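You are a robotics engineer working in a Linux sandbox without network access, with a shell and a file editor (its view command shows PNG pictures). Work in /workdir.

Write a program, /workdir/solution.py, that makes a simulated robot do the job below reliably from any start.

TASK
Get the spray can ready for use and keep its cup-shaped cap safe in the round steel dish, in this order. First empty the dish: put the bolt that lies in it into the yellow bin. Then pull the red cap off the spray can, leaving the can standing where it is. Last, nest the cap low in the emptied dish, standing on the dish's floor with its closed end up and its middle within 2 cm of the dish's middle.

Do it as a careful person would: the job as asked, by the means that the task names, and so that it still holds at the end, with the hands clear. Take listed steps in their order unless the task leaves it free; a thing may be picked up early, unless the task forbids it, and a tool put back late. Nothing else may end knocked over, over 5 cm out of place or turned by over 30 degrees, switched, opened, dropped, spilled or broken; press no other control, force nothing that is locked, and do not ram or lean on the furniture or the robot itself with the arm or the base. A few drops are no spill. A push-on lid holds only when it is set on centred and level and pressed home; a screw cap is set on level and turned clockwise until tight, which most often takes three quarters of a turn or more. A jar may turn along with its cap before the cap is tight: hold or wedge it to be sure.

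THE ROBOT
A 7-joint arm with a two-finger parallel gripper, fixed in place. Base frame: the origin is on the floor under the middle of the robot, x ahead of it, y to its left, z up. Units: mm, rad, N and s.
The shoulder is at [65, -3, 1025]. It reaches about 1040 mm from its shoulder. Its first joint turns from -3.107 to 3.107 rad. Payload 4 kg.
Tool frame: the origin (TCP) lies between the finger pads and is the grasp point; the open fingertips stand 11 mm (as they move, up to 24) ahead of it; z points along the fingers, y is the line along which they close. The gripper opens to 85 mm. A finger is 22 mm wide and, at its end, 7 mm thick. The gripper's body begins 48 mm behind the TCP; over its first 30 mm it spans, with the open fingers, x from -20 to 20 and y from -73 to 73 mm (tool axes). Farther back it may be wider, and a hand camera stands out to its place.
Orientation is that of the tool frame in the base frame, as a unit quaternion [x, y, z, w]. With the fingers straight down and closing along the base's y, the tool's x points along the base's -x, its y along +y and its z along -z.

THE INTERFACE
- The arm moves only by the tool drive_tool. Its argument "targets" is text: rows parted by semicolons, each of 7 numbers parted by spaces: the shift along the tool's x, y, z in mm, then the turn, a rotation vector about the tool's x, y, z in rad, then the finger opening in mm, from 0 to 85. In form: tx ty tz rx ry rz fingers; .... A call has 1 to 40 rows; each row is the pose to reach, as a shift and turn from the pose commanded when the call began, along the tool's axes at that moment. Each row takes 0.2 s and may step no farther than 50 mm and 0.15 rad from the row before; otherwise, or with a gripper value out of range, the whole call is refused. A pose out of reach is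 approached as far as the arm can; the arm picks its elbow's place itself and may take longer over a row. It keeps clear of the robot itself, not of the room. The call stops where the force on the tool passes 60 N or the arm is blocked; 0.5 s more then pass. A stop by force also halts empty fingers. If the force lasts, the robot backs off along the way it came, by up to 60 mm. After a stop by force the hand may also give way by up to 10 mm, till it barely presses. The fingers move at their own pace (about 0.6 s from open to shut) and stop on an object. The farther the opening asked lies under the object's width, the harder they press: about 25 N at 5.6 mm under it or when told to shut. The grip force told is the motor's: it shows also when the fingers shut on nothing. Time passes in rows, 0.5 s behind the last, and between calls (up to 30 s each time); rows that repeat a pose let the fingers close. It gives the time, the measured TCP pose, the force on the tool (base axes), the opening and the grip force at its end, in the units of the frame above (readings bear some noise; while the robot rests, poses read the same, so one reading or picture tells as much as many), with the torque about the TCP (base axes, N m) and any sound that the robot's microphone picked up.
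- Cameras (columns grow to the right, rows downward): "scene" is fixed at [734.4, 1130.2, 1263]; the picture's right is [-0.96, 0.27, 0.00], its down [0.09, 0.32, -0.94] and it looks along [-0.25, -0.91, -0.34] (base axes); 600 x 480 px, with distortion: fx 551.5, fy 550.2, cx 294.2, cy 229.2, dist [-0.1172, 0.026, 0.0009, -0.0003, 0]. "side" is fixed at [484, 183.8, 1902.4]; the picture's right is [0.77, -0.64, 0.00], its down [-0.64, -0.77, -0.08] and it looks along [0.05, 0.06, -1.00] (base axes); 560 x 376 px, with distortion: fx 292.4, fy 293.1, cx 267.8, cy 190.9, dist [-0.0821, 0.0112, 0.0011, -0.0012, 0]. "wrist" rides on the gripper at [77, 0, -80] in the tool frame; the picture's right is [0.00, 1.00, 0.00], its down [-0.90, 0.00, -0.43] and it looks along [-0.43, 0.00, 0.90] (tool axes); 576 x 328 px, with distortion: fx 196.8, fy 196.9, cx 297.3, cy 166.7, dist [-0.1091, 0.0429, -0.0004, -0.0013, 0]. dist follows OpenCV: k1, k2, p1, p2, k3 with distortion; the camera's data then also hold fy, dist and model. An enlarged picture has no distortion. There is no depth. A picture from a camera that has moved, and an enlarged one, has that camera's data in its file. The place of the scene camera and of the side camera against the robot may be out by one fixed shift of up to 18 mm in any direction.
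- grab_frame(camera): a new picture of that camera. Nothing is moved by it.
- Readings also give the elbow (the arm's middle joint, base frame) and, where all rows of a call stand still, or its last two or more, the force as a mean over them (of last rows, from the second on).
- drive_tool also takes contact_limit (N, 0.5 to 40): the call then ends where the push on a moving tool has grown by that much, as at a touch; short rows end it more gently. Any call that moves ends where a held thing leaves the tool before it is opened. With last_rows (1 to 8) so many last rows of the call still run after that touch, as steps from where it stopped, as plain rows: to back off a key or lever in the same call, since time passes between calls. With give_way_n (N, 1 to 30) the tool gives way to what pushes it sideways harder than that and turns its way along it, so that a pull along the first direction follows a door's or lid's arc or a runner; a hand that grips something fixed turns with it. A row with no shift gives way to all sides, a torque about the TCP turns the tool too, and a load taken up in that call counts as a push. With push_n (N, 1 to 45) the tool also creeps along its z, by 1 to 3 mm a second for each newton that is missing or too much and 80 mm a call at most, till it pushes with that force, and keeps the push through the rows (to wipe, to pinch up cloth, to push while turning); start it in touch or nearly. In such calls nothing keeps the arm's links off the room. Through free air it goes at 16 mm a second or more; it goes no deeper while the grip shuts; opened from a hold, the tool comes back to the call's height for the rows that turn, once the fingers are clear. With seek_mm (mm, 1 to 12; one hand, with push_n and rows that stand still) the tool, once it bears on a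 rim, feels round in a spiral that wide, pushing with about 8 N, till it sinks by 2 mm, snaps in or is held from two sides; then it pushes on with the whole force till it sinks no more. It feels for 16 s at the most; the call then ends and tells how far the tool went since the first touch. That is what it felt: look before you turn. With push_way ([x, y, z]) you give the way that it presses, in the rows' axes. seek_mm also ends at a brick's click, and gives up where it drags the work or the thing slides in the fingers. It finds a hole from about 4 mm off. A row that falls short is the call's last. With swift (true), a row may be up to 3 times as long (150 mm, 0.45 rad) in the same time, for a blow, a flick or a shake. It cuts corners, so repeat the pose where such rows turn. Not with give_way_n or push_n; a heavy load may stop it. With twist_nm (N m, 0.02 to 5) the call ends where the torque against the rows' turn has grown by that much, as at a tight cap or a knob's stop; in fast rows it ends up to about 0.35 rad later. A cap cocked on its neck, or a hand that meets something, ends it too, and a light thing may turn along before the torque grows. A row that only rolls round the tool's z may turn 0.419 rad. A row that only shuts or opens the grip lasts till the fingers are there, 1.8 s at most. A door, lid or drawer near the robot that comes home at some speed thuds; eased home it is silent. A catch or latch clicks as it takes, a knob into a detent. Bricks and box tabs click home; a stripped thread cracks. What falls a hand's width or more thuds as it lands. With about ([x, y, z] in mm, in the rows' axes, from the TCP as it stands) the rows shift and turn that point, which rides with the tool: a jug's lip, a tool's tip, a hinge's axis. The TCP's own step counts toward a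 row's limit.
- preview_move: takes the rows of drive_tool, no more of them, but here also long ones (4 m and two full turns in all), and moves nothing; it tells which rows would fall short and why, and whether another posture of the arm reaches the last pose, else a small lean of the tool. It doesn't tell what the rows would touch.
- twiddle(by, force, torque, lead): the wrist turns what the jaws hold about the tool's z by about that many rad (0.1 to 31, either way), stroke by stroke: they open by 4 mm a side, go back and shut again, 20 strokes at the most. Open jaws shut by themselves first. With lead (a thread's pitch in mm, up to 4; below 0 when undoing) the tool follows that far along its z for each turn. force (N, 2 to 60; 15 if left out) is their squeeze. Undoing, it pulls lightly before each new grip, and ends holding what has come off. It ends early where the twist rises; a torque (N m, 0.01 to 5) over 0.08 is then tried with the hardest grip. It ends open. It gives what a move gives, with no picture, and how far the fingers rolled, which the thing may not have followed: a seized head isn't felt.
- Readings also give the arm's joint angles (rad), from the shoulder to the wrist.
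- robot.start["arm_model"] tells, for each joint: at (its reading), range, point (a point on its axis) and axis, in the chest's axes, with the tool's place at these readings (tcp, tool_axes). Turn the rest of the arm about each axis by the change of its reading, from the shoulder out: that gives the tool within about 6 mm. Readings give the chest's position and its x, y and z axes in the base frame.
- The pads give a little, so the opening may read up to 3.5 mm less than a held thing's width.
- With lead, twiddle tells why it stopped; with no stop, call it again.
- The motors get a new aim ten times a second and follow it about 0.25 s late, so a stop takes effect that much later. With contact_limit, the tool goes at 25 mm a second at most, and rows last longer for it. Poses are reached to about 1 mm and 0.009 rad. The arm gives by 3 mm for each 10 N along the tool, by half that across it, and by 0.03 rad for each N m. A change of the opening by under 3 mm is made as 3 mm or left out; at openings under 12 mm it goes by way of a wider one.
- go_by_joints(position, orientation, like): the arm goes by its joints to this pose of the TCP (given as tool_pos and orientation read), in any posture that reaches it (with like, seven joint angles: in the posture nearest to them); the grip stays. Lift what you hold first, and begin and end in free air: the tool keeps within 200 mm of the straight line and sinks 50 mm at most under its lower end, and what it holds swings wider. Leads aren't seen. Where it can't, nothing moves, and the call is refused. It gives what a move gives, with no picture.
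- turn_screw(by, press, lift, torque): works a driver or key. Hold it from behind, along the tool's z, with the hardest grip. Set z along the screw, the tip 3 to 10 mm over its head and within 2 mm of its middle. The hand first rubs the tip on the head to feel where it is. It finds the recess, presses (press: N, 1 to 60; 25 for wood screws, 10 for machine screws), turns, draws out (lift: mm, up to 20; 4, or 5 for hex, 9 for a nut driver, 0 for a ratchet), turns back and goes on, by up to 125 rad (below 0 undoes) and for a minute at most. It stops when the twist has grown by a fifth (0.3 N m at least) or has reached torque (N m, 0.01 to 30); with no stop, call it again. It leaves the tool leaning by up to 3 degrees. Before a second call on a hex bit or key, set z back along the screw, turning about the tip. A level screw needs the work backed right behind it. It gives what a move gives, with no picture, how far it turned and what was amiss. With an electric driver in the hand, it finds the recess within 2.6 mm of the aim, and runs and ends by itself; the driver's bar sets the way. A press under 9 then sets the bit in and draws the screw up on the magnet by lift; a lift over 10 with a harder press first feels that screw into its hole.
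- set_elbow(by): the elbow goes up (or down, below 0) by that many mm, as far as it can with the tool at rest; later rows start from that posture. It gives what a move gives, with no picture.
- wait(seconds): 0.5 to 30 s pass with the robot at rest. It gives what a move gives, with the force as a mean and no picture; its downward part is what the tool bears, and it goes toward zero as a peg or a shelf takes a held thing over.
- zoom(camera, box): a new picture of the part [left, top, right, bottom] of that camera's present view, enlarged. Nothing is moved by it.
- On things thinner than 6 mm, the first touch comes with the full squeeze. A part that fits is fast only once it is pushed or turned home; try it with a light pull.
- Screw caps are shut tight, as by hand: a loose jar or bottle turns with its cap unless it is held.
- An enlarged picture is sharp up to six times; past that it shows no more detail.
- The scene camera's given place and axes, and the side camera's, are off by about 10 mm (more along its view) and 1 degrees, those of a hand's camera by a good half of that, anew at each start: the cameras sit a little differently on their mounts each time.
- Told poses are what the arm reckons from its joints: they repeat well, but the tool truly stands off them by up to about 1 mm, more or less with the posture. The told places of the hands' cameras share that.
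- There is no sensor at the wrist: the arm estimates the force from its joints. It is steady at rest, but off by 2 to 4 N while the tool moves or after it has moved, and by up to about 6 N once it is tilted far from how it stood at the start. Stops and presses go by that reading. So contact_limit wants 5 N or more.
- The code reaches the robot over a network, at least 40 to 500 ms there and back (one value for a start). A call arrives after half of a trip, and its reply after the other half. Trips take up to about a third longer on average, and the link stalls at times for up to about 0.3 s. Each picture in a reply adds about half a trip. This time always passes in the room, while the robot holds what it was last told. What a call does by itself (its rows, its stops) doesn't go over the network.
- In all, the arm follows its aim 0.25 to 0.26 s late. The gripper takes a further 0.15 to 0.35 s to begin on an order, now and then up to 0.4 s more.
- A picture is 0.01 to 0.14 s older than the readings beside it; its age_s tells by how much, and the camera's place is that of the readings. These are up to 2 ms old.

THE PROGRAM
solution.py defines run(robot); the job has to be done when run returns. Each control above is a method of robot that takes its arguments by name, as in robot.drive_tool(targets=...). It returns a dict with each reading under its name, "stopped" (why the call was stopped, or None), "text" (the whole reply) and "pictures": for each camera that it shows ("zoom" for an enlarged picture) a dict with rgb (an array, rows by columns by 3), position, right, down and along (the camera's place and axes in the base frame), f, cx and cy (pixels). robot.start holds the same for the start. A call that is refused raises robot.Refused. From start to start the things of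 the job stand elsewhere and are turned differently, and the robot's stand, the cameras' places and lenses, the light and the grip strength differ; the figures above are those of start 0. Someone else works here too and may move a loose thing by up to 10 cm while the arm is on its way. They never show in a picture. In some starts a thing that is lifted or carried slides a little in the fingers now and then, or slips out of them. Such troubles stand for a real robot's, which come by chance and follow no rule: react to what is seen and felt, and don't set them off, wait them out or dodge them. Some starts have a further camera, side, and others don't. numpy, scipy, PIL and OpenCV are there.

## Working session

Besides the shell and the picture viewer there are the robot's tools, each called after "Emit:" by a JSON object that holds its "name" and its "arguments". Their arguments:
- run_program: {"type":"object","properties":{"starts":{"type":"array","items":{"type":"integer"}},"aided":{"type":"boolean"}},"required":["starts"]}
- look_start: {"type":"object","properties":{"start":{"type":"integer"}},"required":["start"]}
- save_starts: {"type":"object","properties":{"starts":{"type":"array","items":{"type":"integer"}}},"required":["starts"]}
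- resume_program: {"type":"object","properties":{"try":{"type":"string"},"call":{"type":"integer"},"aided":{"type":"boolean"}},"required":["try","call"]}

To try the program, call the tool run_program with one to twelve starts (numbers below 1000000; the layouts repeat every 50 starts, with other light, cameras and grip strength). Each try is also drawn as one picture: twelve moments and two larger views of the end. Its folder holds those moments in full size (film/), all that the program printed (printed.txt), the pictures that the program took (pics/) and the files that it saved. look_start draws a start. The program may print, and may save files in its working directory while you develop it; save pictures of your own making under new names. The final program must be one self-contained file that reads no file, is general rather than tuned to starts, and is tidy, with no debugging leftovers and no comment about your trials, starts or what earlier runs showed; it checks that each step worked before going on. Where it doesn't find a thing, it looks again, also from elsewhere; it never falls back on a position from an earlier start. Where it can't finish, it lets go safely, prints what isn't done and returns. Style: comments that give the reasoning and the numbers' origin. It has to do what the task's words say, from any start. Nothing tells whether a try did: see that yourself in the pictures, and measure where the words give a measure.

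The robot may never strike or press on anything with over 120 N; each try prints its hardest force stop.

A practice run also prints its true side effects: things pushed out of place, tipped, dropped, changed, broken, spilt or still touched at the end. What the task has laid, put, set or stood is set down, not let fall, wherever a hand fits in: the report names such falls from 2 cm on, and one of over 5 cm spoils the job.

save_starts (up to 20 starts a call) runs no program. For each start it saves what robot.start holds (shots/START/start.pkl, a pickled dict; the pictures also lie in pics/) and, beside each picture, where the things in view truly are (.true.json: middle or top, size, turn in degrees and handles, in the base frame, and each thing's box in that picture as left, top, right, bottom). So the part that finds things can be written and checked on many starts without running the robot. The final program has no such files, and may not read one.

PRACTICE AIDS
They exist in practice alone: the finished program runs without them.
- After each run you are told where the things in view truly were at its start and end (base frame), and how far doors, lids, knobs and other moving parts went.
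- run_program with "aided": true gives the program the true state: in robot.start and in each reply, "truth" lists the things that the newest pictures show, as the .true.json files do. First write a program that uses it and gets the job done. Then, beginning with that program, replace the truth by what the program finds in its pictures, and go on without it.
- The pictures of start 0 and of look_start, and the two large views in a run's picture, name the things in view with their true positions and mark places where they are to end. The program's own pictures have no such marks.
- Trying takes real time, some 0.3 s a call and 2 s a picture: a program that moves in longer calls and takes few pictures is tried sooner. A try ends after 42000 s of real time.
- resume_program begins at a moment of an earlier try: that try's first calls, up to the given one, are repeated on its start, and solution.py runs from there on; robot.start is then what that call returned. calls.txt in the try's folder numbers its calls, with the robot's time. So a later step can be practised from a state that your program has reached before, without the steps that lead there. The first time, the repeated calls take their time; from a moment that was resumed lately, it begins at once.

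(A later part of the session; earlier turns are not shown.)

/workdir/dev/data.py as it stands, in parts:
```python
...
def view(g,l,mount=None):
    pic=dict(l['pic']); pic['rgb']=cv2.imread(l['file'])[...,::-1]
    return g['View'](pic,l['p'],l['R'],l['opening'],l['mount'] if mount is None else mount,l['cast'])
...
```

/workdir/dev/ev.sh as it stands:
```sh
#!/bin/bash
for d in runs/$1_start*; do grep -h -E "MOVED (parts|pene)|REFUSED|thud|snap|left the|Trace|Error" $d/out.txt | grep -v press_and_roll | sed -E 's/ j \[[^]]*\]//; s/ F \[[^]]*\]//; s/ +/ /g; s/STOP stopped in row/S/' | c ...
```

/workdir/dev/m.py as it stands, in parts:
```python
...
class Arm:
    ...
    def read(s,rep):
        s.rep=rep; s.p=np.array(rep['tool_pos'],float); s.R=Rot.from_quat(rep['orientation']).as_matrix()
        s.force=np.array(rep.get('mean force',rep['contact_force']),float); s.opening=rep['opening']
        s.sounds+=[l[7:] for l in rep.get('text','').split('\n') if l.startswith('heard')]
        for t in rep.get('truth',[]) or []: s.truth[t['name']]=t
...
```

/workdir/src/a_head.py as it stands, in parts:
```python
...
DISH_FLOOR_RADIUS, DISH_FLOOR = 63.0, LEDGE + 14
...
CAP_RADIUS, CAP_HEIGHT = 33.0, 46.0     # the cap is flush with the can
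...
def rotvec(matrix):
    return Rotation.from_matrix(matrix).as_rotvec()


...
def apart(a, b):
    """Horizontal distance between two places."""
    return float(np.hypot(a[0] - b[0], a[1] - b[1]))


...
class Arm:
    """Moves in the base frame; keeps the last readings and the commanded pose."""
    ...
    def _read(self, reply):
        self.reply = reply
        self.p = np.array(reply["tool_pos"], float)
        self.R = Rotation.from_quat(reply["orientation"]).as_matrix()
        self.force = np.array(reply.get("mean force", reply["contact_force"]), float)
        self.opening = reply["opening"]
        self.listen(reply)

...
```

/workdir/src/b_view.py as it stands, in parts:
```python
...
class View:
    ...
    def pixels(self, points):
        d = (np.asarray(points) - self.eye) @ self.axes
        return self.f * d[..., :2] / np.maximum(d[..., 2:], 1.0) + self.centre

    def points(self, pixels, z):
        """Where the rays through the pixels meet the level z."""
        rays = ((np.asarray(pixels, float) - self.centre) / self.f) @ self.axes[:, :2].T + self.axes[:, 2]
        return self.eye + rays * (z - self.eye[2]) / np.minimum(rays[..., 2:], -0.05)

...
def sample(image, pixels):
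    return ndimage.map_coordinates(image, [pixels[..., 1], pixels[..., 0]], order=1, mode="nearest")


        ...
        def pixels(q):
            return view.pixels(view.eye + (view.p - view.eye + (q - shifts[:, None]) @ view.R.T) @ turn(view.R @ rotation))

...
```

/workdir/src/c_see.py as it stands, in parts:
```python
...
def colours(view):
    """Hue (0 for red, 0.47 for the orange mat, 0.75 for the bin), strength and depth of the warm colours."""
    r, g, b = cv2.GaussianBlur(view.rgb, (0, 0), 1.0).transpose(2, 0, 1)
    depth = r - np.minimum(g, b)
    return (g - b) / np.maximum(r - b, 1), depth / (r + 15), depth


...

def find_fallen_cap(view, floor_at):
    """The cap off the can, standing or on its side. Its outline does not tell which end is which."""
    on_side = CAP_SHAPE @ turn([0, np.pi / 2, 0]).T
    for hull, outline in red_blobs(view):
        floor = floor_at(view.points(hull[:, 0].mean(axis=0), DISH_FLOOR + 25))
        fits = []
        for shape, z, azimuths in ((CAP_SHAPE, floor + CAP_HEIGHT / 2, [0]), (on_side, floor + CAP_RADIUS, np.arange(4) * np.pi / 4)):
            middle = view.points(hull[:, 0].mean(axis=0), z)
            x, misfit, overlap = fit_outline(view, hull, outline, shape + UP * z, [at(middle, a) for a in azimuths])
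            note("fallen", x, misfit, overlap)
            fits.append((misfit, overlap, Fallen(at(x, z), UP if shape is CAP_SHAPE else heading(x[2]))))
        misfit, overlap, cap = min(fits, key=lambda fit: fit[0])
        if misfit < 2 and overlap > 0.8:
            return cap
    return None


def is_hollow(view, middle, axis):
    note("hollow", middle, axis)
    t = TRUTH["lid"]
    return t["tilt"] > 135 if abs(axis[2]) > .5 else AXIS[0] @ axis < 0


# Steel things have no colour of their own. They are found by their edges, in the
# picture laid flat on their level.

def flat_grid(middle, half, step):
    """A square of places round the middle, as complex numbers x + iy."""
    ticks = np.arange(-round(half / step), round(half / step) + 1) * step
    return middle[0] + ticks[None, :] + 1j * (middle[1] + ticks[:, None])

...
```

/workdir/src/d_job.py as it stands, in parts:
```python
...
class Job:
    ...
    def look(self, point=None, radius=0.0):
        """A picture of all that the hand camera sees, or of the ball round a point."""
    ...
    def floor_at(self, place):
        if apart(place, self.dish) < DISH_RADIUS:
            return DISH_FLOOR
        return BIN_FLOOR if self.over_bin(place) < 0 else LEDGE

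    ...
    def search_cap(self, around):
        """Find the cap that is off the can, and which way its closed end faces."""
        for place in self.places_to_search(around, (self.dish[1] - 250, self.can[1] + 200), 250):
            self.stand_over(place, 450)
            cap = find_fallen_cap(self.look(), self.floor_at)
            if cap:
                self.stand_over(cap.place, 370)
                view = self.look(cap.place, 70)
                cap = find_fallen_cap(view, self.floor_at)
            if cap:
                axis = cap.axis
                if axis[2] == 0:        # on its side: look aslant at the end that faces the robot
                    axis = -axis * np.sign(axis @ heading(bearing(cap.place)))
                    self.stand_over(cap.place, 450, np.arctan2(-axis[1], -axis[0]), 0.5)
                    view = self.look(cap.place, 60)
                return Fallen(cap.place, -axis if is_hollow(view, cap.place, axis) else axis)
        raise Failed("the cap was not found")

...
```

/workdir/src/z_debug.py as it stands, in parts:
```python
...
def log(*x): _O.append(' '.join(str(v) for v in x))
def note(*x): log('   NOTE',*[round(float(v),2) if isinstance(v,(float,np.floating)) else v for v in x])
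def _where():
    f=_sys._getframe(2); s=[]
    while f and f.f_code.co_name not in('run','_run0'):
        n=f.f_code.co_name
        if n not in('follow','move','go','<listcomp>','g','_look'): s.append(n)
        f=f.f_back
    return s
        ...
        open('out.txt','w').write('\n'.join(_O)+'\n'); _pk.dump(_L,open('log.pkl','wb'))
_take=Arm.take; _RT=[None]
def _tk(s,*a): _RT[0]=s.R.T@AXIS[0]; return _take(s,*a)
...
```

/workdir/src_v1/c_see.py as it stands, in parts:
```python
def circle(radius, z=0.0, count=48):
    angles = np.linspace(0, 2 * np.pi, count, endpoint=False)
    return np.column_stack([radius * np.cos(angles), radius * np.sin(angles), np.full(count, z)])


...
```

View /workdir/v/a.png

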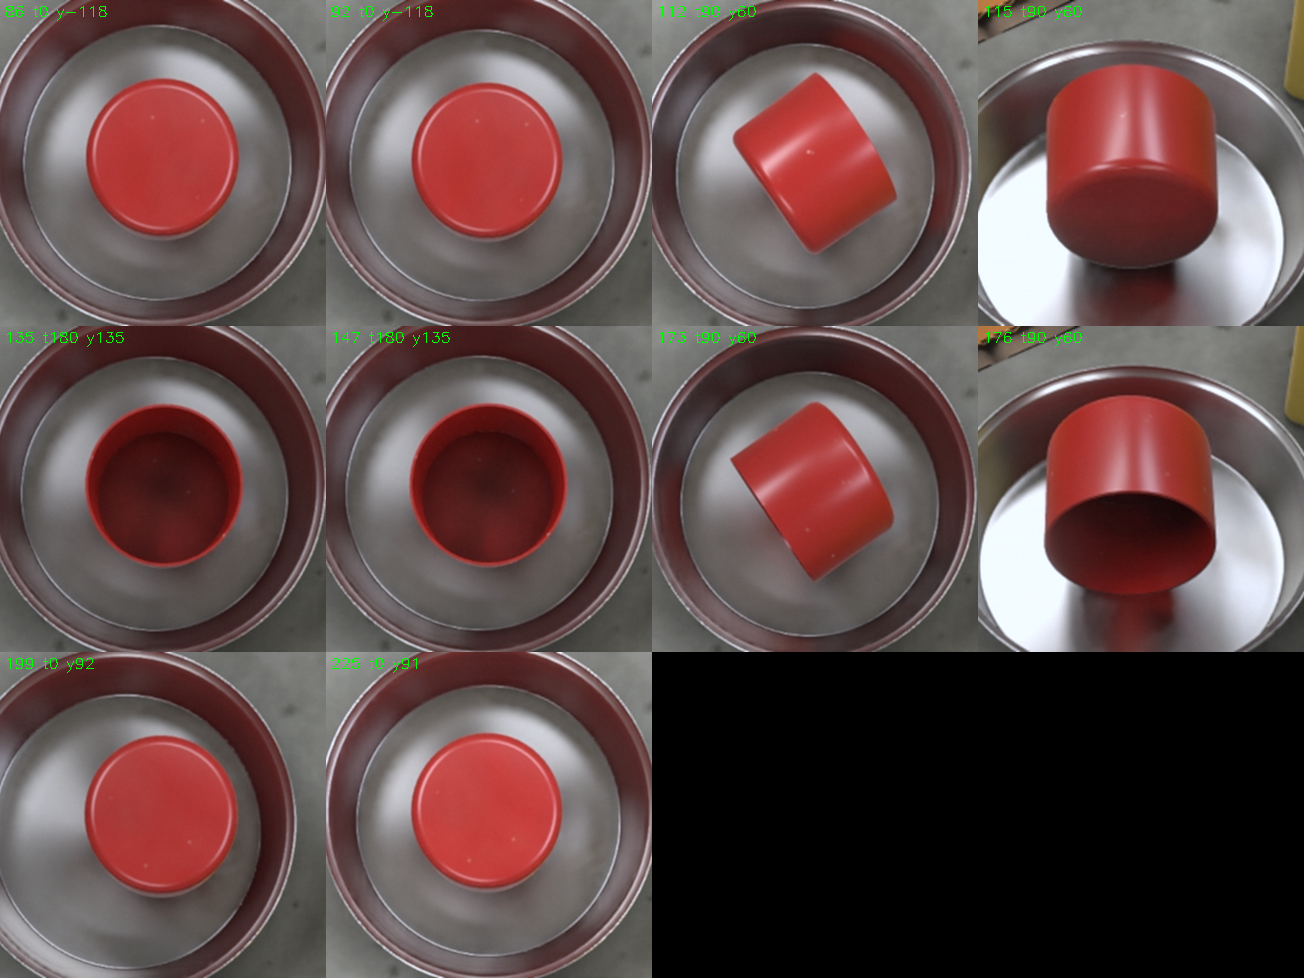

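```bash
cd /workdir && python - <<'E'
s=open('src/c_see.py').read()
old=s[s.index("def is_hollow"):s.index("# Steel things have no colour")]
new='''def is_hollow(view, middle, axis):
    """Whether the cap's end that faces along the axis is the open one, which is dark within."""
    across = np.linalg.svd(axis[None])[2][1:]
    rings = view.pixels([middle + axis * CAP_HEIGHT / 2 + circle(radius)[:, :2] @ across for radius in range(2, 35)])
    light = sample(view.rgb[..., 0], rings)
    inner, rim = light[:23], (light * (sample(colours(view)[1], rings) > 0.3))[26:].max(axis=0)
    note("hollow", axis, np.median(inner) / np.median(rim), np.percentile(inner, 10) / np.percentile(inner, 90))
    if axis[2]:                         # from above, a closed end is as light as its rim, a hollow half as light
        return np.median(inner) < 0.7 * np.median(rim)
    return np.percentile(inner, 10) < 0.5 * np.percentile(inner, 90)        # from aside, its roof shades it


'''
s=s.replace(old,new)
s=s.replace('''def find_fallen_cap(view, floor_at):''','''def find_fallen_cap(view, near, span, floor_at):''')
s=s.replace('''        floor = floor_at(view.points(hull[:, 0].mean(axis=0), DISH_FLOOR + 25))
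        fits = []
''','''        middle = view.points(hull[:, 0].mean(axis=0), DISH_FLOOR + 25)
        if apart(middle, near) > span:
            continue
        floor, fits = floor_at(middle), []
''')
s=s.replace('''            middle = view.points(hull[:, 0].mean(axis=0), z)
''','')
s=s.replace("if misfit < 2 and overlap > 0.8:\n            return cap","if misfit < 2.5 and overlap > 0.82:\n            return cap")
open('src/c_see.py','w').write(s)
s=open('src/d_job.py').read()
s=s.replace("find_fallen_cap(self.look(), self.floor_at)","find_fallen_cap(self.look(), place, 260, self.floor_at)").replace("find_fallen_cap(view, self.floor_at)","find_fallen_cap(view, cap.place, 40, self.floor_at)")
open('src/d_job.py','w').write(s)
s=open('src/z_debug.py').read()
s=s[:s.index("_take=Arm.take")]
open('src/z_debug.py','w').write(s)
E
cat > dev/x_drop.py <<'E'
_fo=Arm.follow; _LEFT=dict(bolt=NB,cap=NC); _RNG=[None]
def _follow(s,poses,grip=None,**o):
    w=_where(); k='bolt' if 'empty_dish' in w else 'cap'
    if _RNG[0] is None: _RNG[0]=np.random.default_rng(SEED+int(s.p.sum()*10))
    if s.holding and 'carry' in w and len(poses)>5 and _LEFT[k]>0:
        _LEFT[k]-=1; n=int(_RNG[0].integers(0,int(len(poses)*.75))); p0,R0=s.aim
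        rows=[" ".join("%.4f"%v for v in (*(R0.T@(p-p0)),*rotvec(R0.T@R),s.grip if i<n else s.opening+8)) for i,(p,R) in enumerate(poses[:n+5])]
        s._read(s.robot.drive_tool(targets=";".join(rows))); s.aim=s.p,s.R; log('   DROP',k,n,len(poses))
        _fo(s,[s.aim]*4); return 'left the tool'
    return _fo(s,poses,grip,**o)
Arm.follow=_follow
E
./mk see "NB=2;NC=2;SEED=1
$(cat dev/x_drop.py)"; sed -i 's/|REFUSED|/|REFUSED|DROP|/' dev/ev.sh
```

```text
(no output)
```

Emit:
{"name": "run_program", "arguments": {"starts": [3,5,7,9], "aided": true}}

```text
start 3: the program ran to its end; ended at 504 s after 300 calls; force stops 0; side effects: none; picture: runs/042_start3/film.png
truly, at the start (base frame, mm): bolt middle [535.0, 150.0, 803.0], turned -90.0 degrees; parts bin middle [500.0, -91.0, 842.0], turned 98.0 degrees; penetrating oil can middle [511.0, 511.0, 861.0], turned 131.0 degrees; lid middle [511.0, 511.0, 933.0], turned 131.0 degrees; parts dish top [535.0, 150.0, 794.0], turned -90.0 degrees; steel parts dish middle [535.0, 150.0, 801.0], turned -90.0 degrees
truly, at the end (base frame, mm): bolt middle [515.0, -96.0, 792.0], turned -174.0 degrees; parts bin middle [494.0, -94.0, 843.0], turned 99.0 degrees; penetrating oil can middle [510.0, 513.0, 861.0], turned 130.0 degrees; lid middle [530.0, 145.0, 817.0], turned 154.0 degrees; parts dish top [535.0, 150.0, 794.0], turned -90.0 degrees; steel parts dish middle [535.0, 150.0, 801.0], turned -90.0 degrees
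truly, parts that move: spoke turns from -132 (shut) to 132 (open) degrees: 49.4 at the start, 49.4 to 49.4 on the way, 49.4 at the end; spoke turns from -132 (shut) to 132 (open) degrees: 6 at the start, 6 to 6 on the way, 6 at the end; spoke turns from -132 (shut) to 132 (open) degrees: 91.9 at the start, 91.9 to 91.9 on the way, 91.9 at the end; spoke turns from -132 (shut) to 132 (open) degrees: -37.3 at the start, -37.3 to -37.3 on the way, -37.3 at the end; spoke turns from -132 (shut) to 132 (open) degrees: -15.9 at the start, -15.9 to -15.9 on the way, -15.9 at the end; spoke turns from -132 (shut) to 132 (open) degrees: -79 at the start, -79 to -79 on the way, -79 at the end; spoke turns from -132 (shut) to 132 (open) degrees: 27.4 at the start, 27.4 to 27.4 on the way, 27.4 at the end; spoke turns from -132 (shut) to 132 (open) degrees: -58.4 at the start, -58.4 to -58.4 on the way, -58.4 at the end
Trouble: the arm does not reach the place
Trouble: the arm does not reach the place
Done: the bolt lies in the bin, the can stands open, and the cap is nested in the dish.

start 5: the program ran to its end; ended at 1716 s after 1190 calls; force stops 0; side effects: lubricant can/cap on the floor; lubricant can/cap was dropped, not set down; picture: runs/042_start5/film.png
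truly, at the start (base frame, mm): bolt middle [485.0, 200.0, 803.0], turned -90.0 degrees; parts bin middle [450.0, -66.0, 842.0], turned -141.0 degrees; penetrating oil can middle [426.0, 566.0, 861.0], turned -36.0 degrees; lid middle [426.0, 566.0, 933.0], turned -36.0 degrees; parts dish top [485.0, 200.0, 794.0], turned -90.0 degrees
truly, at the end (base frame, mm): bolt middle [438.0, -58.0, 791.0], turned -53.0 degrees; parts bin middle [449.0, -67.0, 843.0], turned -141.0 degrees; penetrating oil can middle [430.0, 560.0, 861.0], turned -38.0 degrees; lid middle [-676.0, -726.0, 33.0], turned -89.0 degrees; parts dish top [487.0, 199.0, 794.0], turned -90.0 degrees
truly, parts that move: spoke turns from -132 (shut) to 132 (open) degrees: 49.4 at the start, 49.4 to 49.4 on the way, 49.4 at the end; spoke turns from -132 (shut) to 132 (open) degrees: 6 at the start, 6 to 6 on the way, 6 at the end; spoke turns from -132 (shut) to 132 (open) degrees: 91.9 at the start, 91.9 to 91.9 on the way, 91.9 at the end; spoke turns from -132 (shut) to 132 (open) degrees: -37.3 at the start, -37.3 to -37.3 on the way, -37.3 at the end; spoke turns from -132 (shut) to 132 (open) degrees: 27.4 at the start, 27.4 to 27.4 on the way, 27.4 at the end; spoke turns from -132 (shut) to 132 (open) degrees: -15.9 at the start, -15.9 to -15.9 on the way, -15.9 at the end; spoke turns from -132 (shut) to 132 (open) degrees: -79 at the start, -79 to -79 on the way, -79 at the end; spoke turns from -132 (shut) to 132 (open) degrees: -58.4 at the start, -58.4 to -58.4 on the way, -58.4 at the end
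Trouble: the bolt could not be brought into the bin
Trouble: the cap was not found
Trouble: the cap was not found
Trouble: the cap was not found
Not done: the cap is not nested in the dish

start 7: the program ran to its end; ended at 889 s after 536 calls; force stops 0; side effects: none; picture: runs/042_start7/film.png
truly, at the start (base frame, mm): bolt middle [535.0, 250.0, 803.0], turned -90.0 degrees; parts bin middle [517.0, -150.0, 842.0], turned -121.0 degrees; penetrating oil can middle [483.0, 561.0, 861.0], turned 154.0 degrees; lid middle [483.0, 561.0, 933.0], turned 154.0 degrees; parts dish top [535.0, 250.0, 794.0], turned -90.0 degrees; steel parts dish middle [535.0, 250.0, 801.0], turned -90.0 degrees
truly, at the end (base frame, mm): bolt middle [693.0, 195.0, 788.0], turned 6.0 degrees; parts bin middle [517.0, -150.0, 842.0], turned -121.0 degrees; penetrating oil can middle [483.0, 561.0, 861.0], turned 154.0 degrees; lid middle [483.0, 561.0, 933.0], turned 154.0 degrees; parts dish top [535.0, 250.0, 794.0], turned -90.0 degrees; rear axle nut middle [470.0, -440.0, 784.0], turned -90.0 degrees; front axle nut middle [480.0, -475.0, 784.0], turned -90.0 degrees; spoke key middle [600.0, -450.0, 784.0], turned -80.0 degrees; spanner middle [530.0, -550.0, 784.0], turned -8.0 degrees; sponge middle [470.0, -670.0, 796.0]; reflector bag middle [732.0, -264.0, 811.0], turned -90.0 degrees
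Trouble: the bolt could not be brought into the bin
Trouble: the bolt could not be brought into the bin
Trouble: the bolt could not be brought into the bin
Trouble: the bolt could not be brought into the bin
Not done: the bolt is not in the bin; the cap is not off the can; the cap is not nested in the dish

start 9: the program ran to its end; ended at 517 s after 294 calls; force stops 0; side effects: lubricant can/cap on the floor; lubricant can/cap was dropped, not set down; picture: runs/042_start9/film.png
truly, at the start (base frame, mm): bolt middle [535.0, 150.0, 803.0], turned -90.0 degrees; parts bin middle [493.0, -266.0, 842.0], turned -17.0 degrees; penetrating oil can middle [483.0, 449.0, 861.0], turned -56.0 degrees; lid middle [483.0, 449.0, 933.0], turned -56.0 degrees; parts dish top [535.0, 150.0, 794.0], turned -90.0 degrees; steel parts dish middle [535.0, 150.0, 801.0], turned -90.0 degrees
truly, at the end (base frame, mm): bolt middle [498.0, -252.0, 792.0], turned -104.0 degrees; parts bin middle [493.0, -266.0, 843.0], turned -17.0 degrees; penetrating oil can middle [483.0, 451.0, 861.0], turned -56.0 degrees; lid middle [-145.0, 395.0, 23.0], turned 41.0 degrees; parts dish top [536.0, 150.0, 794.0], turned -89.0 degrees
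truly, parts that move: spoke turns from -132 (shut) to 132 (open) degrees: 49.4 at the start, 49.4 to 49.4 on the way, 49.4 at the end; spoke turns from -132 (shut) to 132 (open) degrees: 6 at the start, 6 to 6 on the way, 6 at the end; spoke turns from -132 (shut) to 132 (open) degrees: 91.9 at the start, 91.9 to 91.9 on the way, 91.9 at the end; spoke turns from -132 (shut) to 132 (open) degrees: -37.3 at the start, -37.3 to -37.3 on the way, -37.3 at the end
Trouble: the cap was not found
Trouble: the cap was not found
Trouble: the cap was not found
Trouble: the cap was not found
Not done: the cap is not nested in the dish
```

```bash
cd /workdir && f(){ sed -E 's/ F \[[^]]*\]//; s/ j \[[^]]*\]//; s/ +/ /g; s/STOP stopped in row/S/; s/\[ /[/g; s/ c \[[^]]*\]\/[0-9]+//' | cut -c1-150; }; for k in 3 5 7 9; do echo "== $k"; grep -B1 -A1 DROP runs/042_start$k/out.txt | grep -v "^--" | f; done
```

```text
== 3
23 43s _follow/carry [482.1 -74.6 950.7] o 17.9 0.0 b [579, 16, 787]/98 heard: thud 
 DROP bolt 8 14
24 45s _follow/carry [481.8 -74.9 950.5] o 0.0 33.4 b [578, 14, 786]/120 
60 98s _follow/carry [551.2 93.5 871.9] o 66.4 0.0 b [661, -34, 789]/73 heard: thud 
 DROP bolt 0 8
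61 100s _follow/carry [551.3 93.2 871.5] o 48.4 0.0 b [661, -32, 788]/60 
201 324s _follow/carry [529.1 214.1 873.4] o 73.9 0.1 l [518, 324, 803]/0 
 DROP cap 10 18
202 326s _follow/carry [529.1 213.9 873.3] o 56.0 0.1 l [518, 324, 803]/0 
224 362s _follow/carry [531.2 149.8 872.4] o 68.0 0.1 l [539, 314, 805]/175 
 DROP cap 3 8
225 364s _follow/carry [531.7 149.3 872.6] o 56.0 0.1 l [548, 308, 803]/180 
== 5
71 151s _follow/carry [482.5 -2.3 949.8] o 18.4 0.0 b [514, 67, 788]/70 heard: thud 
 DROP bolt 4 13
72 153s _follow/carry [482.5 -2.6 950. ] o 0.0 23.6 b [517, 65, 787]/60 
90 194s _follow/carry [488.6 -15.3 949.5] o 18.9 0.0 b [664, 19, 791]/60 heard: thud 
 DROP bolt 2 13
91 196s _follow/carry [488.8 -15.3 949.7] o 0.0 26.0 b [664, 19, 791]/60 
815 1486s _follow/carry [462.5 347. 872.7] o 73.1 0.1 l [-25, 292, 142]/173 heard: thud 
 DROP cap 7 19
816 1488s _follow/carry [462.6 346.8 873.2] o 56.4 0.1 l [-686, -17, 33]/90 heard: thud, thud 
== 7
23 51s _follow/carry [522.3 119.4 949.8] o 17.9 0.1 b [527, 269, 800]/120 heard: thud 
 DROP bolt 2 21
24 54s _follow/carry [522.3 119.7 949.8] o 0.0 35.0 b [527, 269, 800]/120 
45 93s _follow/carry [507.9 23.8 950.7] o 17.9 0.0 b [693, 195, 788]/121 heard: thud 
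 DROP bolt 7 20
46 95s _follow/carry [508. 24.2 950.5] o 0.0 36.1 b [693, 195, 788]/125 
== 9
40 89s _follow/carry [537.6 -14. 949.6] o 17.7 0.0 b [645, -22, 785]/172 
 DROP bolt 3 21
41 91s _follow/carry [537.8 -13.6 949.8] o 0.0 20.8 b [645, -22, 785]/172 
59 131s _follow/carry [552.8 -173.4 950.1] o 17.1 0.0 b [594, -54, 824]/46 heard: thud 
 DROP bolt 3 14
60 133s _follow/carry [553.2 -173.2 950.1] o 0.0 19.1 b [640, -21, 788]/60 
126 255s _follow/carry [514. 277.5 872.1] o 73.7 0.1 l [-29, 387, 41]/164 heard: thud, thud, thud 
 DROP cap 5 16
127 257s _follow/carry [514.2 277.5 871.9] o 55.7 0.1 l [-145, 395, 23]/0 
```

```bash
cd /workdir && cat > dev/f.sh <<'E'
#!/bin/bash
# f.sh run fromCall nLines
awk -v a=$2 '$1==a{p=1} p' runs/$1/out.txt | grep -v " zoom " | grep -vE "(swing|rise)/" | sed -E 's/ F \[[^]]*\]//; s/ j \[[^]]*\]//; s/ +/ /g; s/STOP stopped in row/S/; s/\[ /[/g; s/ c \[[^]]*\]\/[0-9]+//; s/NOTE //' | cut -c1-${4:-130} | head -$3
E
chmod +x dev/f.sh; dev/f.sh 042_start7 46 22; echo; dev/f.sh 042_start5 72 14; echo ...; dev/f.sh 042_start5 91 30
```

```text
46 95s _follow/carry [508. 24.2 950.5] o 0.0 36.1 b [693, 195, 788]/125 
47 96s _follow/carry [508. 24.2 950.4] o 0.0 35.8 b [693, 195, 788]/125 
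48 98s _follow/rise [507.1 24.8 1040.4] o 0.0 35.7 b [693, 195, 788]/125 
50 102s _follow/swing [421.1 19.3 1049.2] o 85.3 0.1 b [693, 195, 788]/125 
 bolt [389.6 19.4] 4.71 1.25
53 106s _follow/swing [454.3 204.2 1049.8] o 85.3 0.1 b [693, 195, 788]/125 
 dish [531. 247.] 0.54
 bolt [581.4 246.2] 4.71 1.11
56 112s _follow/swing [429.7 -122.1 1049.4] o 85.3 0.1 b [693, 195, 788]/125 
 bolt [398.3 -131.7] 1.18 0.89
59 116s _follow/swing [281.6 -44.9 1049.3] o 85.3 0.0 b [693, 195, 788]/125 
 bolt [339.5 37.1] 3.14 1.29
62 121s _follow/swing [357.4 -240.4 1049.9] o 85.3 0.0 b [693, 195, 788]/125 
 bolt [420.4 -404.9] 0.0 1.65
 bolt [420.4 -404.1] 0.0 1.58
66 128s _follow/swing [420.2 -404.7 1040.5] o 85.3 0.1 b [693, 195, 788]/125 
67 129s _follow/hover [419.9 -404.3 971.1] o 85.3 0.0 b [693, 195, 788]/125 
 bolt [424.4 -408.9] 0.0 1.07
69 131s _follow/rise [420. -404.2 1040.9] o 85.3 0.1 b [693, 195, 788]/125 
71 135s _follow/swing [362.3 -339.7 1049.8] o 85.3 0.1 b [693, 195, 788]/125 
 bolt [420.4 -406.5] 0.0 1.67
 bolt [420.4 -405.7] 0.0 1.58

72 153s _follow/carry [482.5 -2.6 950. ] o 0.0 23.6 b [517, 65, 787]/60 
73 155s _follow/carry [482.5 -2.6 950. ] o 0.0 23.6 b [517, 65, 787]/60 
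74 156s _follow/rise [482.3 -2.4 1041.2] o 0.0 23.5 b [517, 65, 787]/60 
76 165s _follow/swing [395.3 -1.5 1049.1] o 85.1 0.0 b [517, 65, 787]/60 
 bolt [514.7 59.1] 0.79 1.99
 bolt [519.8 64.2] 3.93 1.95
80 171s _follow/swing [520. 64.8 1041.8] o 85.1 0.0 b [517, 65, 787]/60 
81 173s _follow/hover [520. 64.8 971.1] o 85.1 0.0 b [517, 65, 787]/60 
 bolt [518.1 64.5] 4.06 1.87
83 176s _follow/pick_bolt [518.4 64.8 955.9] o 34.5 0.0 b [517, 65, 787]/60 
84 182s _follow/touch_down [517.8 64.5 833.5] o 34.5 0.0 b [517, 65, 787]/60 
85 184s _follow/touch_down [517.9 64.6 805.6] o 34.5 0.1 b [517, 65, 787]/60 S 8: the force on the tool changed by as much a
86 186s _follow/pick_bolt [518.3 64.9 807.8] o 34.5 0.0 b [517, 65, 787]/60 
87 188s _follow/fingers [518.2 64.9 807.7] o 9.9 31.5 b [516, 64, 787]/58 
...
91 196s _follow/carry [488.8 -15.3 949.7] o 0.0 26.0 b [664, 19, 791]/60 
92 197s _follow/carry [488.8 -15.4 949.6] o 0.0 25.5 b [664, 19, 791]/60 
93 199s _follow/rise [488.8 -14.5 1041.6] o 0.0 26.0 b [664, 19, 791]/60 
95 206s _follow/swing [401.5 -12.3 1049.7] o 85.1 0.1 b [664, 19, 791]/60 
 bolt [440.3 84.3] 5.63 1.23
98 211s _follow/swing [408.2 163.1 1048.5] o 85.1 0.0 b [664, 19, 791]/60 
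 dish [487.5 199. ] 0.52
 bolt [539.5 201.4] 4.71 0.86
101 216s _follow/swing [365.4 -51.7 1049.1] o 85.1 0.0 b [664, 19, 791]/60 
 bolt [354.1 -109.8] 5.63 1.06
104 220s _follow/swing [258.7 44.6 1049.3] o 85.1 0.0 b [664, 19, 791]/60 
 bolt [369.2 7.8] 0.26 1.27
REFUSED go_by_joints ['swing', 'stand_over', 'search_bolt', 'empty_dish'] it found no way there; nothing moved
107 226s _follow/swing [252.6 -40.3 1048.4] o 85.1 0.0 b [664, 19, 791]/60 
REFUSED go_by_joints ['swing', 'swing', 'stand_over', 'search_bolt', 'empty_dish'] it found no way there; nothing moved
109 229s _follow/swing [251. -82.2 1049.2] o 85.1 0.1 b [664, 19, 791]/60 
REFUSED go_by_joints ['swing', 'swing', 'swing', 'stand_over', 'search_bolt', 'empty_dish'] it found no way there; nothing moved
REFUSED go_by_joints ['swing', 'swing', 'swing', 'swing', 'stand_over', 'search_bolt', 'empty_dish'] it found no way there; nothin
110 231s _follow/swing [249.6 -103.9 1050.2] o 85.1 0.1 b [664, 19, 791]/60 
REFUSED go_by_joints ['swing', 'swing', 'swing', 'swing', 'stand_over', 'search_bolt', 'empty_dish'] it found no way there; nothin
111 233s _follow/swing [247.3 -125.3 1050. ] o 85.1 0.0 b [664, 19, 791]/60 
112 234s _follow/swing [247.1 -124.9 1050.1] o 85.1 0.1 b [664, 19, 791]/60 
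113 235s _follow/swing [247.2 -124.9 1050. ] o 85.1 0.1 b [664, 19, 791]/60 
114 236s _follow/swing [247.2 -124.9 1050. ] o 85.1 0.1 b [664, 19, 791]/60 
 bolt [253. -151.3] 0.65 1.43
 bolt [253.6 -150.8] 0.65 1.55
118 245s _follow/swing [255.4 -153.4 1040.6] o 85.1 0.2 b [664, 19, 791]/60 
119 246s _follow/hover [255.6 -152.8 971. ] o 85.1 0.0 b [664, 19, 791]/60 
 bolt [264.3 -141.2] 5.11 0.85
121 249s _follow/rise [255.6 -153.1 1041.4] o 85.1 0.0 b [664, 19, 791]/60 
```

```bash
cd /workdir && cat mk && wc -l src/*.py && cat src/a_head.py
```

```text
#!/bin/bash
# mk truth|see [final]
cd /workdir
if [ "$2" = final ]; then cat src/a_head.py src/b_view.py src/c_$1.py src/d_job.py > solution.py
else (cat src/a_head.py src/b_view.py src/c_$1.py src/d_job.py src/z_debug.py; echo "$2") > solution.py; fi
python -c "import ast;ast.parse(open('solution.py').read())"
  248 src/a_head.py
   88 src/b_view.py
  234 src/c_see.py
   13 src/c_truth.py
  556 src/d_job.py
   46 src/z_debug.py
 1185 total
"""Empty the steel dish into the yellow bin, uncap the spray can, nest the cap in the dish.

Lengths are in mm, angles in rad, forces in N; places are in the base frame.
"""
import itertools
from collections import namedtuple

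import cv2
import numpy as np
from scipy import ndimage, optimize
from scipy.spatial.transform import Rotation

# The workplace and its things, as measured on them.
LEDGE = 780.0                           # top of the ledge on which everything stands
DISH_RADIUS, DISH_RIM = 74.0, LEDGE + 42
DISH_FLOOR_RADIUS, DISH_FLOOR = 63.0, LEDGE + 14
BIN_HALF_LENGTH, BIN_HALF_WIDTH = 117.5, 75.0
BIN_RIM, BIN_FLOOR = LEDGE + 125, LEDGE + 3
BOLT_LENGTH, BOLT_SHANK = 58.0, 10.0
CAP_RADIUS, CAP_HEIGHT = 33.0, 46.0     # the cap is flush with the can
SEAM = LEDGE + 130                      # where the seated cap meets the can
CAN_TOP, NOZZLE_TOP = SEAM + CAP_HEIGHT, LEDGE + 161

# The arm, from its model: shoulder, upper arm, forearm, and wrist to TCP.
SHOULDER = np.array([60.0, 0.0, 1025.0])
UPPER_ARM, FOREARM, HAND_LENGTH = 420.8, 314.4, 310.0
TIP = 24.0                              # how far the nearly shut fingertips stand ahead of the TCP
HIGH = CAN_TOP + 85                     # a swing by the joints may sink 50 mm and still clears the can

CAP_HOLD = 28.0                         # height of the TCP over the carried cap's edge

UP = np.array([0.0, 0.0, 1.0])


class Failed(Exception):
    """The job cannot be carried on."""


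class Dropped(Exception):
    """The held thing has slipped out of the fingers."""


# ---------------------------------------------------------------- geometry

def turn(vector):
    return Rotation.from_rotvec(vector).as_matrix()


def rotvec(matrix):
    return Rotation.from_matrix(matrix).as_rotvec()


def heading(azimuth):
    return np.array([np.cos(azimuth), np.sin(azimuth), 0.0])


def at(place, z):
    return np.array([place[0], place[1], z], float)


def apart(a, b):
    """Horizontal distance between two places."""
    return float(np.hypot(a[0] - b[0], a[1] - b[1]))


def wrap(angle):
    return (angle + np.pi) % (2 * np.pi) - np.pi


def bearing(place):
    """Azimuth of a place as seen from the shoulder."""
    return float(np.arctan2(place[1] - SHOULDER[1], place[0] - SHOULDER[0]))


def hand(azimuth, tilt=0.0):
    """Tool axes with the fingers down, tilted toward the azimuth; the camera is on that side."""
    z = heading(azimuth) * np.sin(tilt) - UP * np.cos(tilt)
    x = heading(azimuth) * np.cos(tilt) + UP * np.sin(tilt)
    return np.column_stack([x, np.cross(z, x), z])


def between(a, b, share):
    """The pose that lies a share of the way from pose a to pose b."""
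    return a[0] + (b[0] - a[0]) * share, a[1] @ turn(rotvec(a[1].T @ b[1]) * share)


def posture(p, R):
    """Joint angles for a tool pose with the elbow straight up."""
    wrist = p - HAND_LENGTH * R[:, 2] - SHOULDER
    a, b, d = UPPER_ARM, FOREARM, np.linalg.norm(wrist)
    swivel = np.arctan2(wrist[1], wrist[0])
    lean = np.arccos(wrist[2] / d) - np.arccos(np.clip((a * a + d * d - b * b) / (2 * a * d), -1, 1))
    elbow = np.arccos(np.clip((d * d - a * a - b * b) / (2 * a * b), -1, 1))
    M = (turn(UP * swivel) @ turn([0, lean + elbow, 0])).T @ R @ turn(UP * np.pi)
    roll, bend, spin = np.arctan2(-M[1, 2], M[0, 2]), np.arccos(np.clip(M[2, 2], -1, 1)), np.arctan2(-M[2, 1], -M[2, 0])
    if abs(roll) > 2.2:                 # the same pose with the wrist bent the other way
        roll, bend, spin = wrap(roll + np.pi), -bend, wrap(spin + np.pi)
    return [float(v) for v in (swivel, lean, 0.0, elbow, roll, bend, spin)]


def ease(p, R):
    """Margin (rad) of a pose from the joints' limits and from a straight elbow or wrist."""
    _, _, _, elbow, _, bend, spin = posture(p, R)
    return min(elbow - 0.45, 2.40 - elbow, abs(bend) - 0.2, 1.98 - abs(bend), 2.85 - abs(spin))


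def in_reach(p, R):
    """The place p, drawn toward the shoulder as far as the arm's length asks."""
    wrist = p - HAND_LENGTH * R[:, 2] - SHOULDER
    out = np.hypot(wrist[0], wrist[1])
    excess = out - np.sqrt(max((UPPER_ARM + FOREARM - 30) ** 2 - wrist[2] ** 2, 0.0))
    return p - at(wrist, 0) / out * max(excess, 0.0)


def fingertip(opening):
    """How far the fingertips stand ahead of the TCP: they swing on an arc, from 24 shut to 11 open."""
    return TIP - 13 * (opening / 85) ** 2.8


def finger_depth(R, opening):
    """How far the lowest corner of the fingers lies under the TCP."""
    return np.abs(R[2]) @ [8, opening / 2 + 7, fingertip(opening)]


def hand_balls(p, R, opening):
    """Centres and radii of balls that cover fingers, knuckles, camera and wrist."""
    pad, tip = opening / 2, fingertip(opening)
    finger = [(x, pad + y, tip - back, r) for x in (-7, 7) for y, back, r in ((3.5, 4, 4), (4, 13, 5), (6.5, 25, 7), (8, 38, 9))]
    finger += [(0, pad + 15, -40, 18), (0, 50, -75, 22), (60, 30, -157, 25)]
    body = [(85, 0, -105, 20), (-43, 0, -108, 20), (0, 0, -110, 40), (0, 0, -160, 45), (0, 0, -230, 45), (0, 0, -310, 55)]
    balls = np.vstack([finger, np.multiply(finger, [1, -1, 1, 1]), body])
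    return p + balls[:, :3] @ R.T, balls[:, 3]


# ---------------------------------------------------------------- the arm

class Arm:
    """Moves in the base frame; keeps the last readings and the commanded pose."""

    def __init__(self, robot):
        self.robot = robot
        self.sounds = []
        self.grip = 85.0
        self.holding = False
        self._read(robot.start)
        self.aim = self.p, self.R

    def _read(self, reply):
        self.reply = reply
        self.p = np.array(reply["tool_pos"], float)
        self.R = Rotation.from_quat(reply["orientation"]).as_matrix()
        self.force = np.array(reply.get("mean force", reply["contact_force"]), float)
        self.opening = reply["opening"]
        self.listen(reply)

    def listen(self, reply):
        self.sounds += [line for line in reply["text"].splitlines() if line.startswith("heard")]

    def follow(self, poses, grip=None, **options):
        """Drive through the poses, one row each. Returns why the call stopped, or None."""
        if grip is not None:
            self.grip = float(np.clip(grip, 0, 85))
        p0, R0 = self.aim
        rows = [" ".join("%.4f" % v for v in (*(R0.T @ (p - p0)), *rotvec(R0.T @ R), self.grip))
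                for p, R in poses]
        self._read(self.robot.drive_tool(targets=";".join(rows), **options))
        stopped = self.reply["stopped"]
        self.aim = (self.p, self.R) if stopped else poses[-1]
        return stopped

    def move(self, p=None, R=None, grip=None, step=40.0, hold=0, via=(), **options):
        """Go straight to a pose, or by way of others. Returns True where a touch ended the move."""
        way = [*via, (self.aim[0] if p is None else np.array(p, float), self.aim[1] if R is None else R)]
        for _ in range(8):
            poses = []
            for start, goal in zip([self.aim] + way, way):
                rows = max(1, int(np.ceil(max(np.linalg.norm(goal[0] - start[0]) / step,
                                              np.linalg.norm(rotvec(start[1].T @ goal[1])) / 0.12))))
                poses += [between(start, goal, k / rows) for k in range(1, rows + 1)]
            poses += way[-1:] * hold
            stopped = self.follow(poses[:40], grip, **options)
            slid = bool(stopped) and "left the tool" in stopped
            if self.holding and (slid or not self.gripping()):
                self.follow([self.aim] * 3)
                if not self.gripping():
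                    self.holding = False
                    raise Dropped
            if stopped and not slid:
                return True
            if not slid and len(poses) <= 40:
                break
            way = way[np.argmin([np.linalg.norm(q - self.p) + 100 * np.linalg.norm(Q - self.R) for q, Q in way]):]
        return False

    def go(self, p=None, R=None, **options):
        """A move through free air, which has to arrive."""
        if self.move(p, R, **options):
            raise Failed("the hand met something on its way")
        if not self.arrived():
            raise Failed("the arm does not reach the place")

    def arrived(self):
        return (np.linalg.norm(self.p - self.aim[0]) < 5
                and np.linalg.norm(rotvec(self.R.T @ self.aim[1])) < 0.04)

    def swing(self, p, R, halvings=3):
        """Go by the joints into the elbow-up posture; straight moves let the elbow wander off."""
        try:
            self._read(self.robot.go_by_joints(
                position=[float(v) for v in p], like=posture(p, R),
                orientation=[float(v) for v in Rotation.from_matrix(R).as_quat()]))
            self.aim = self.p, self.R
        except self.robot.Refused:
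            if halvings:                # the hand would stray too far in one sweep
                q, Q = between(self.aim, (p, R), 0.5)
                self.swing(in_reach(q, Q), Q, halvings - 1)
                self.swing(p, R, halvings - 1)
        self.go(p, R)

    def fingers(self, opening):
        """Set the fingers and give them time to get there."""
        self.holding = False
        self.follow([self.aim] * 4, opening)

    def gripping(self):
        """Whether a thing stops the fingers. Their motor shows a force also when they shut on nothing."""
        return self.opening > 5 and (self.reply["grasp_force"] > 2 or self.opening > self.grip + 3)

    def take(self, width):
        """Grip a thing of about that width. Asking for 10 mm less presses fully, and should
        the thing slip, the fingers have little way left in which to fling it."""
        self.fingers(max(width - 10, 0))
        self.holding = self.gripping() and self.opening < width + 12
        return self.holding

    def touch_down(self, expected):
        """Sink till something is felt, and return how far over the expected height that was.

        The force reads up to 4 N off in motion, so a touch well above that height is tried twice.
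        """
        for _ in range(2):
            p = self.aim[0]
            if p[2] < expected + 35 or not self.move(at(p, expected + 30), contact_limit=10):
                self.move(at(p, expected - 16), step=5, contact_limit=6)
            if self.p[2] < expected + 6:
                break
        return self.p[2] - expected
```

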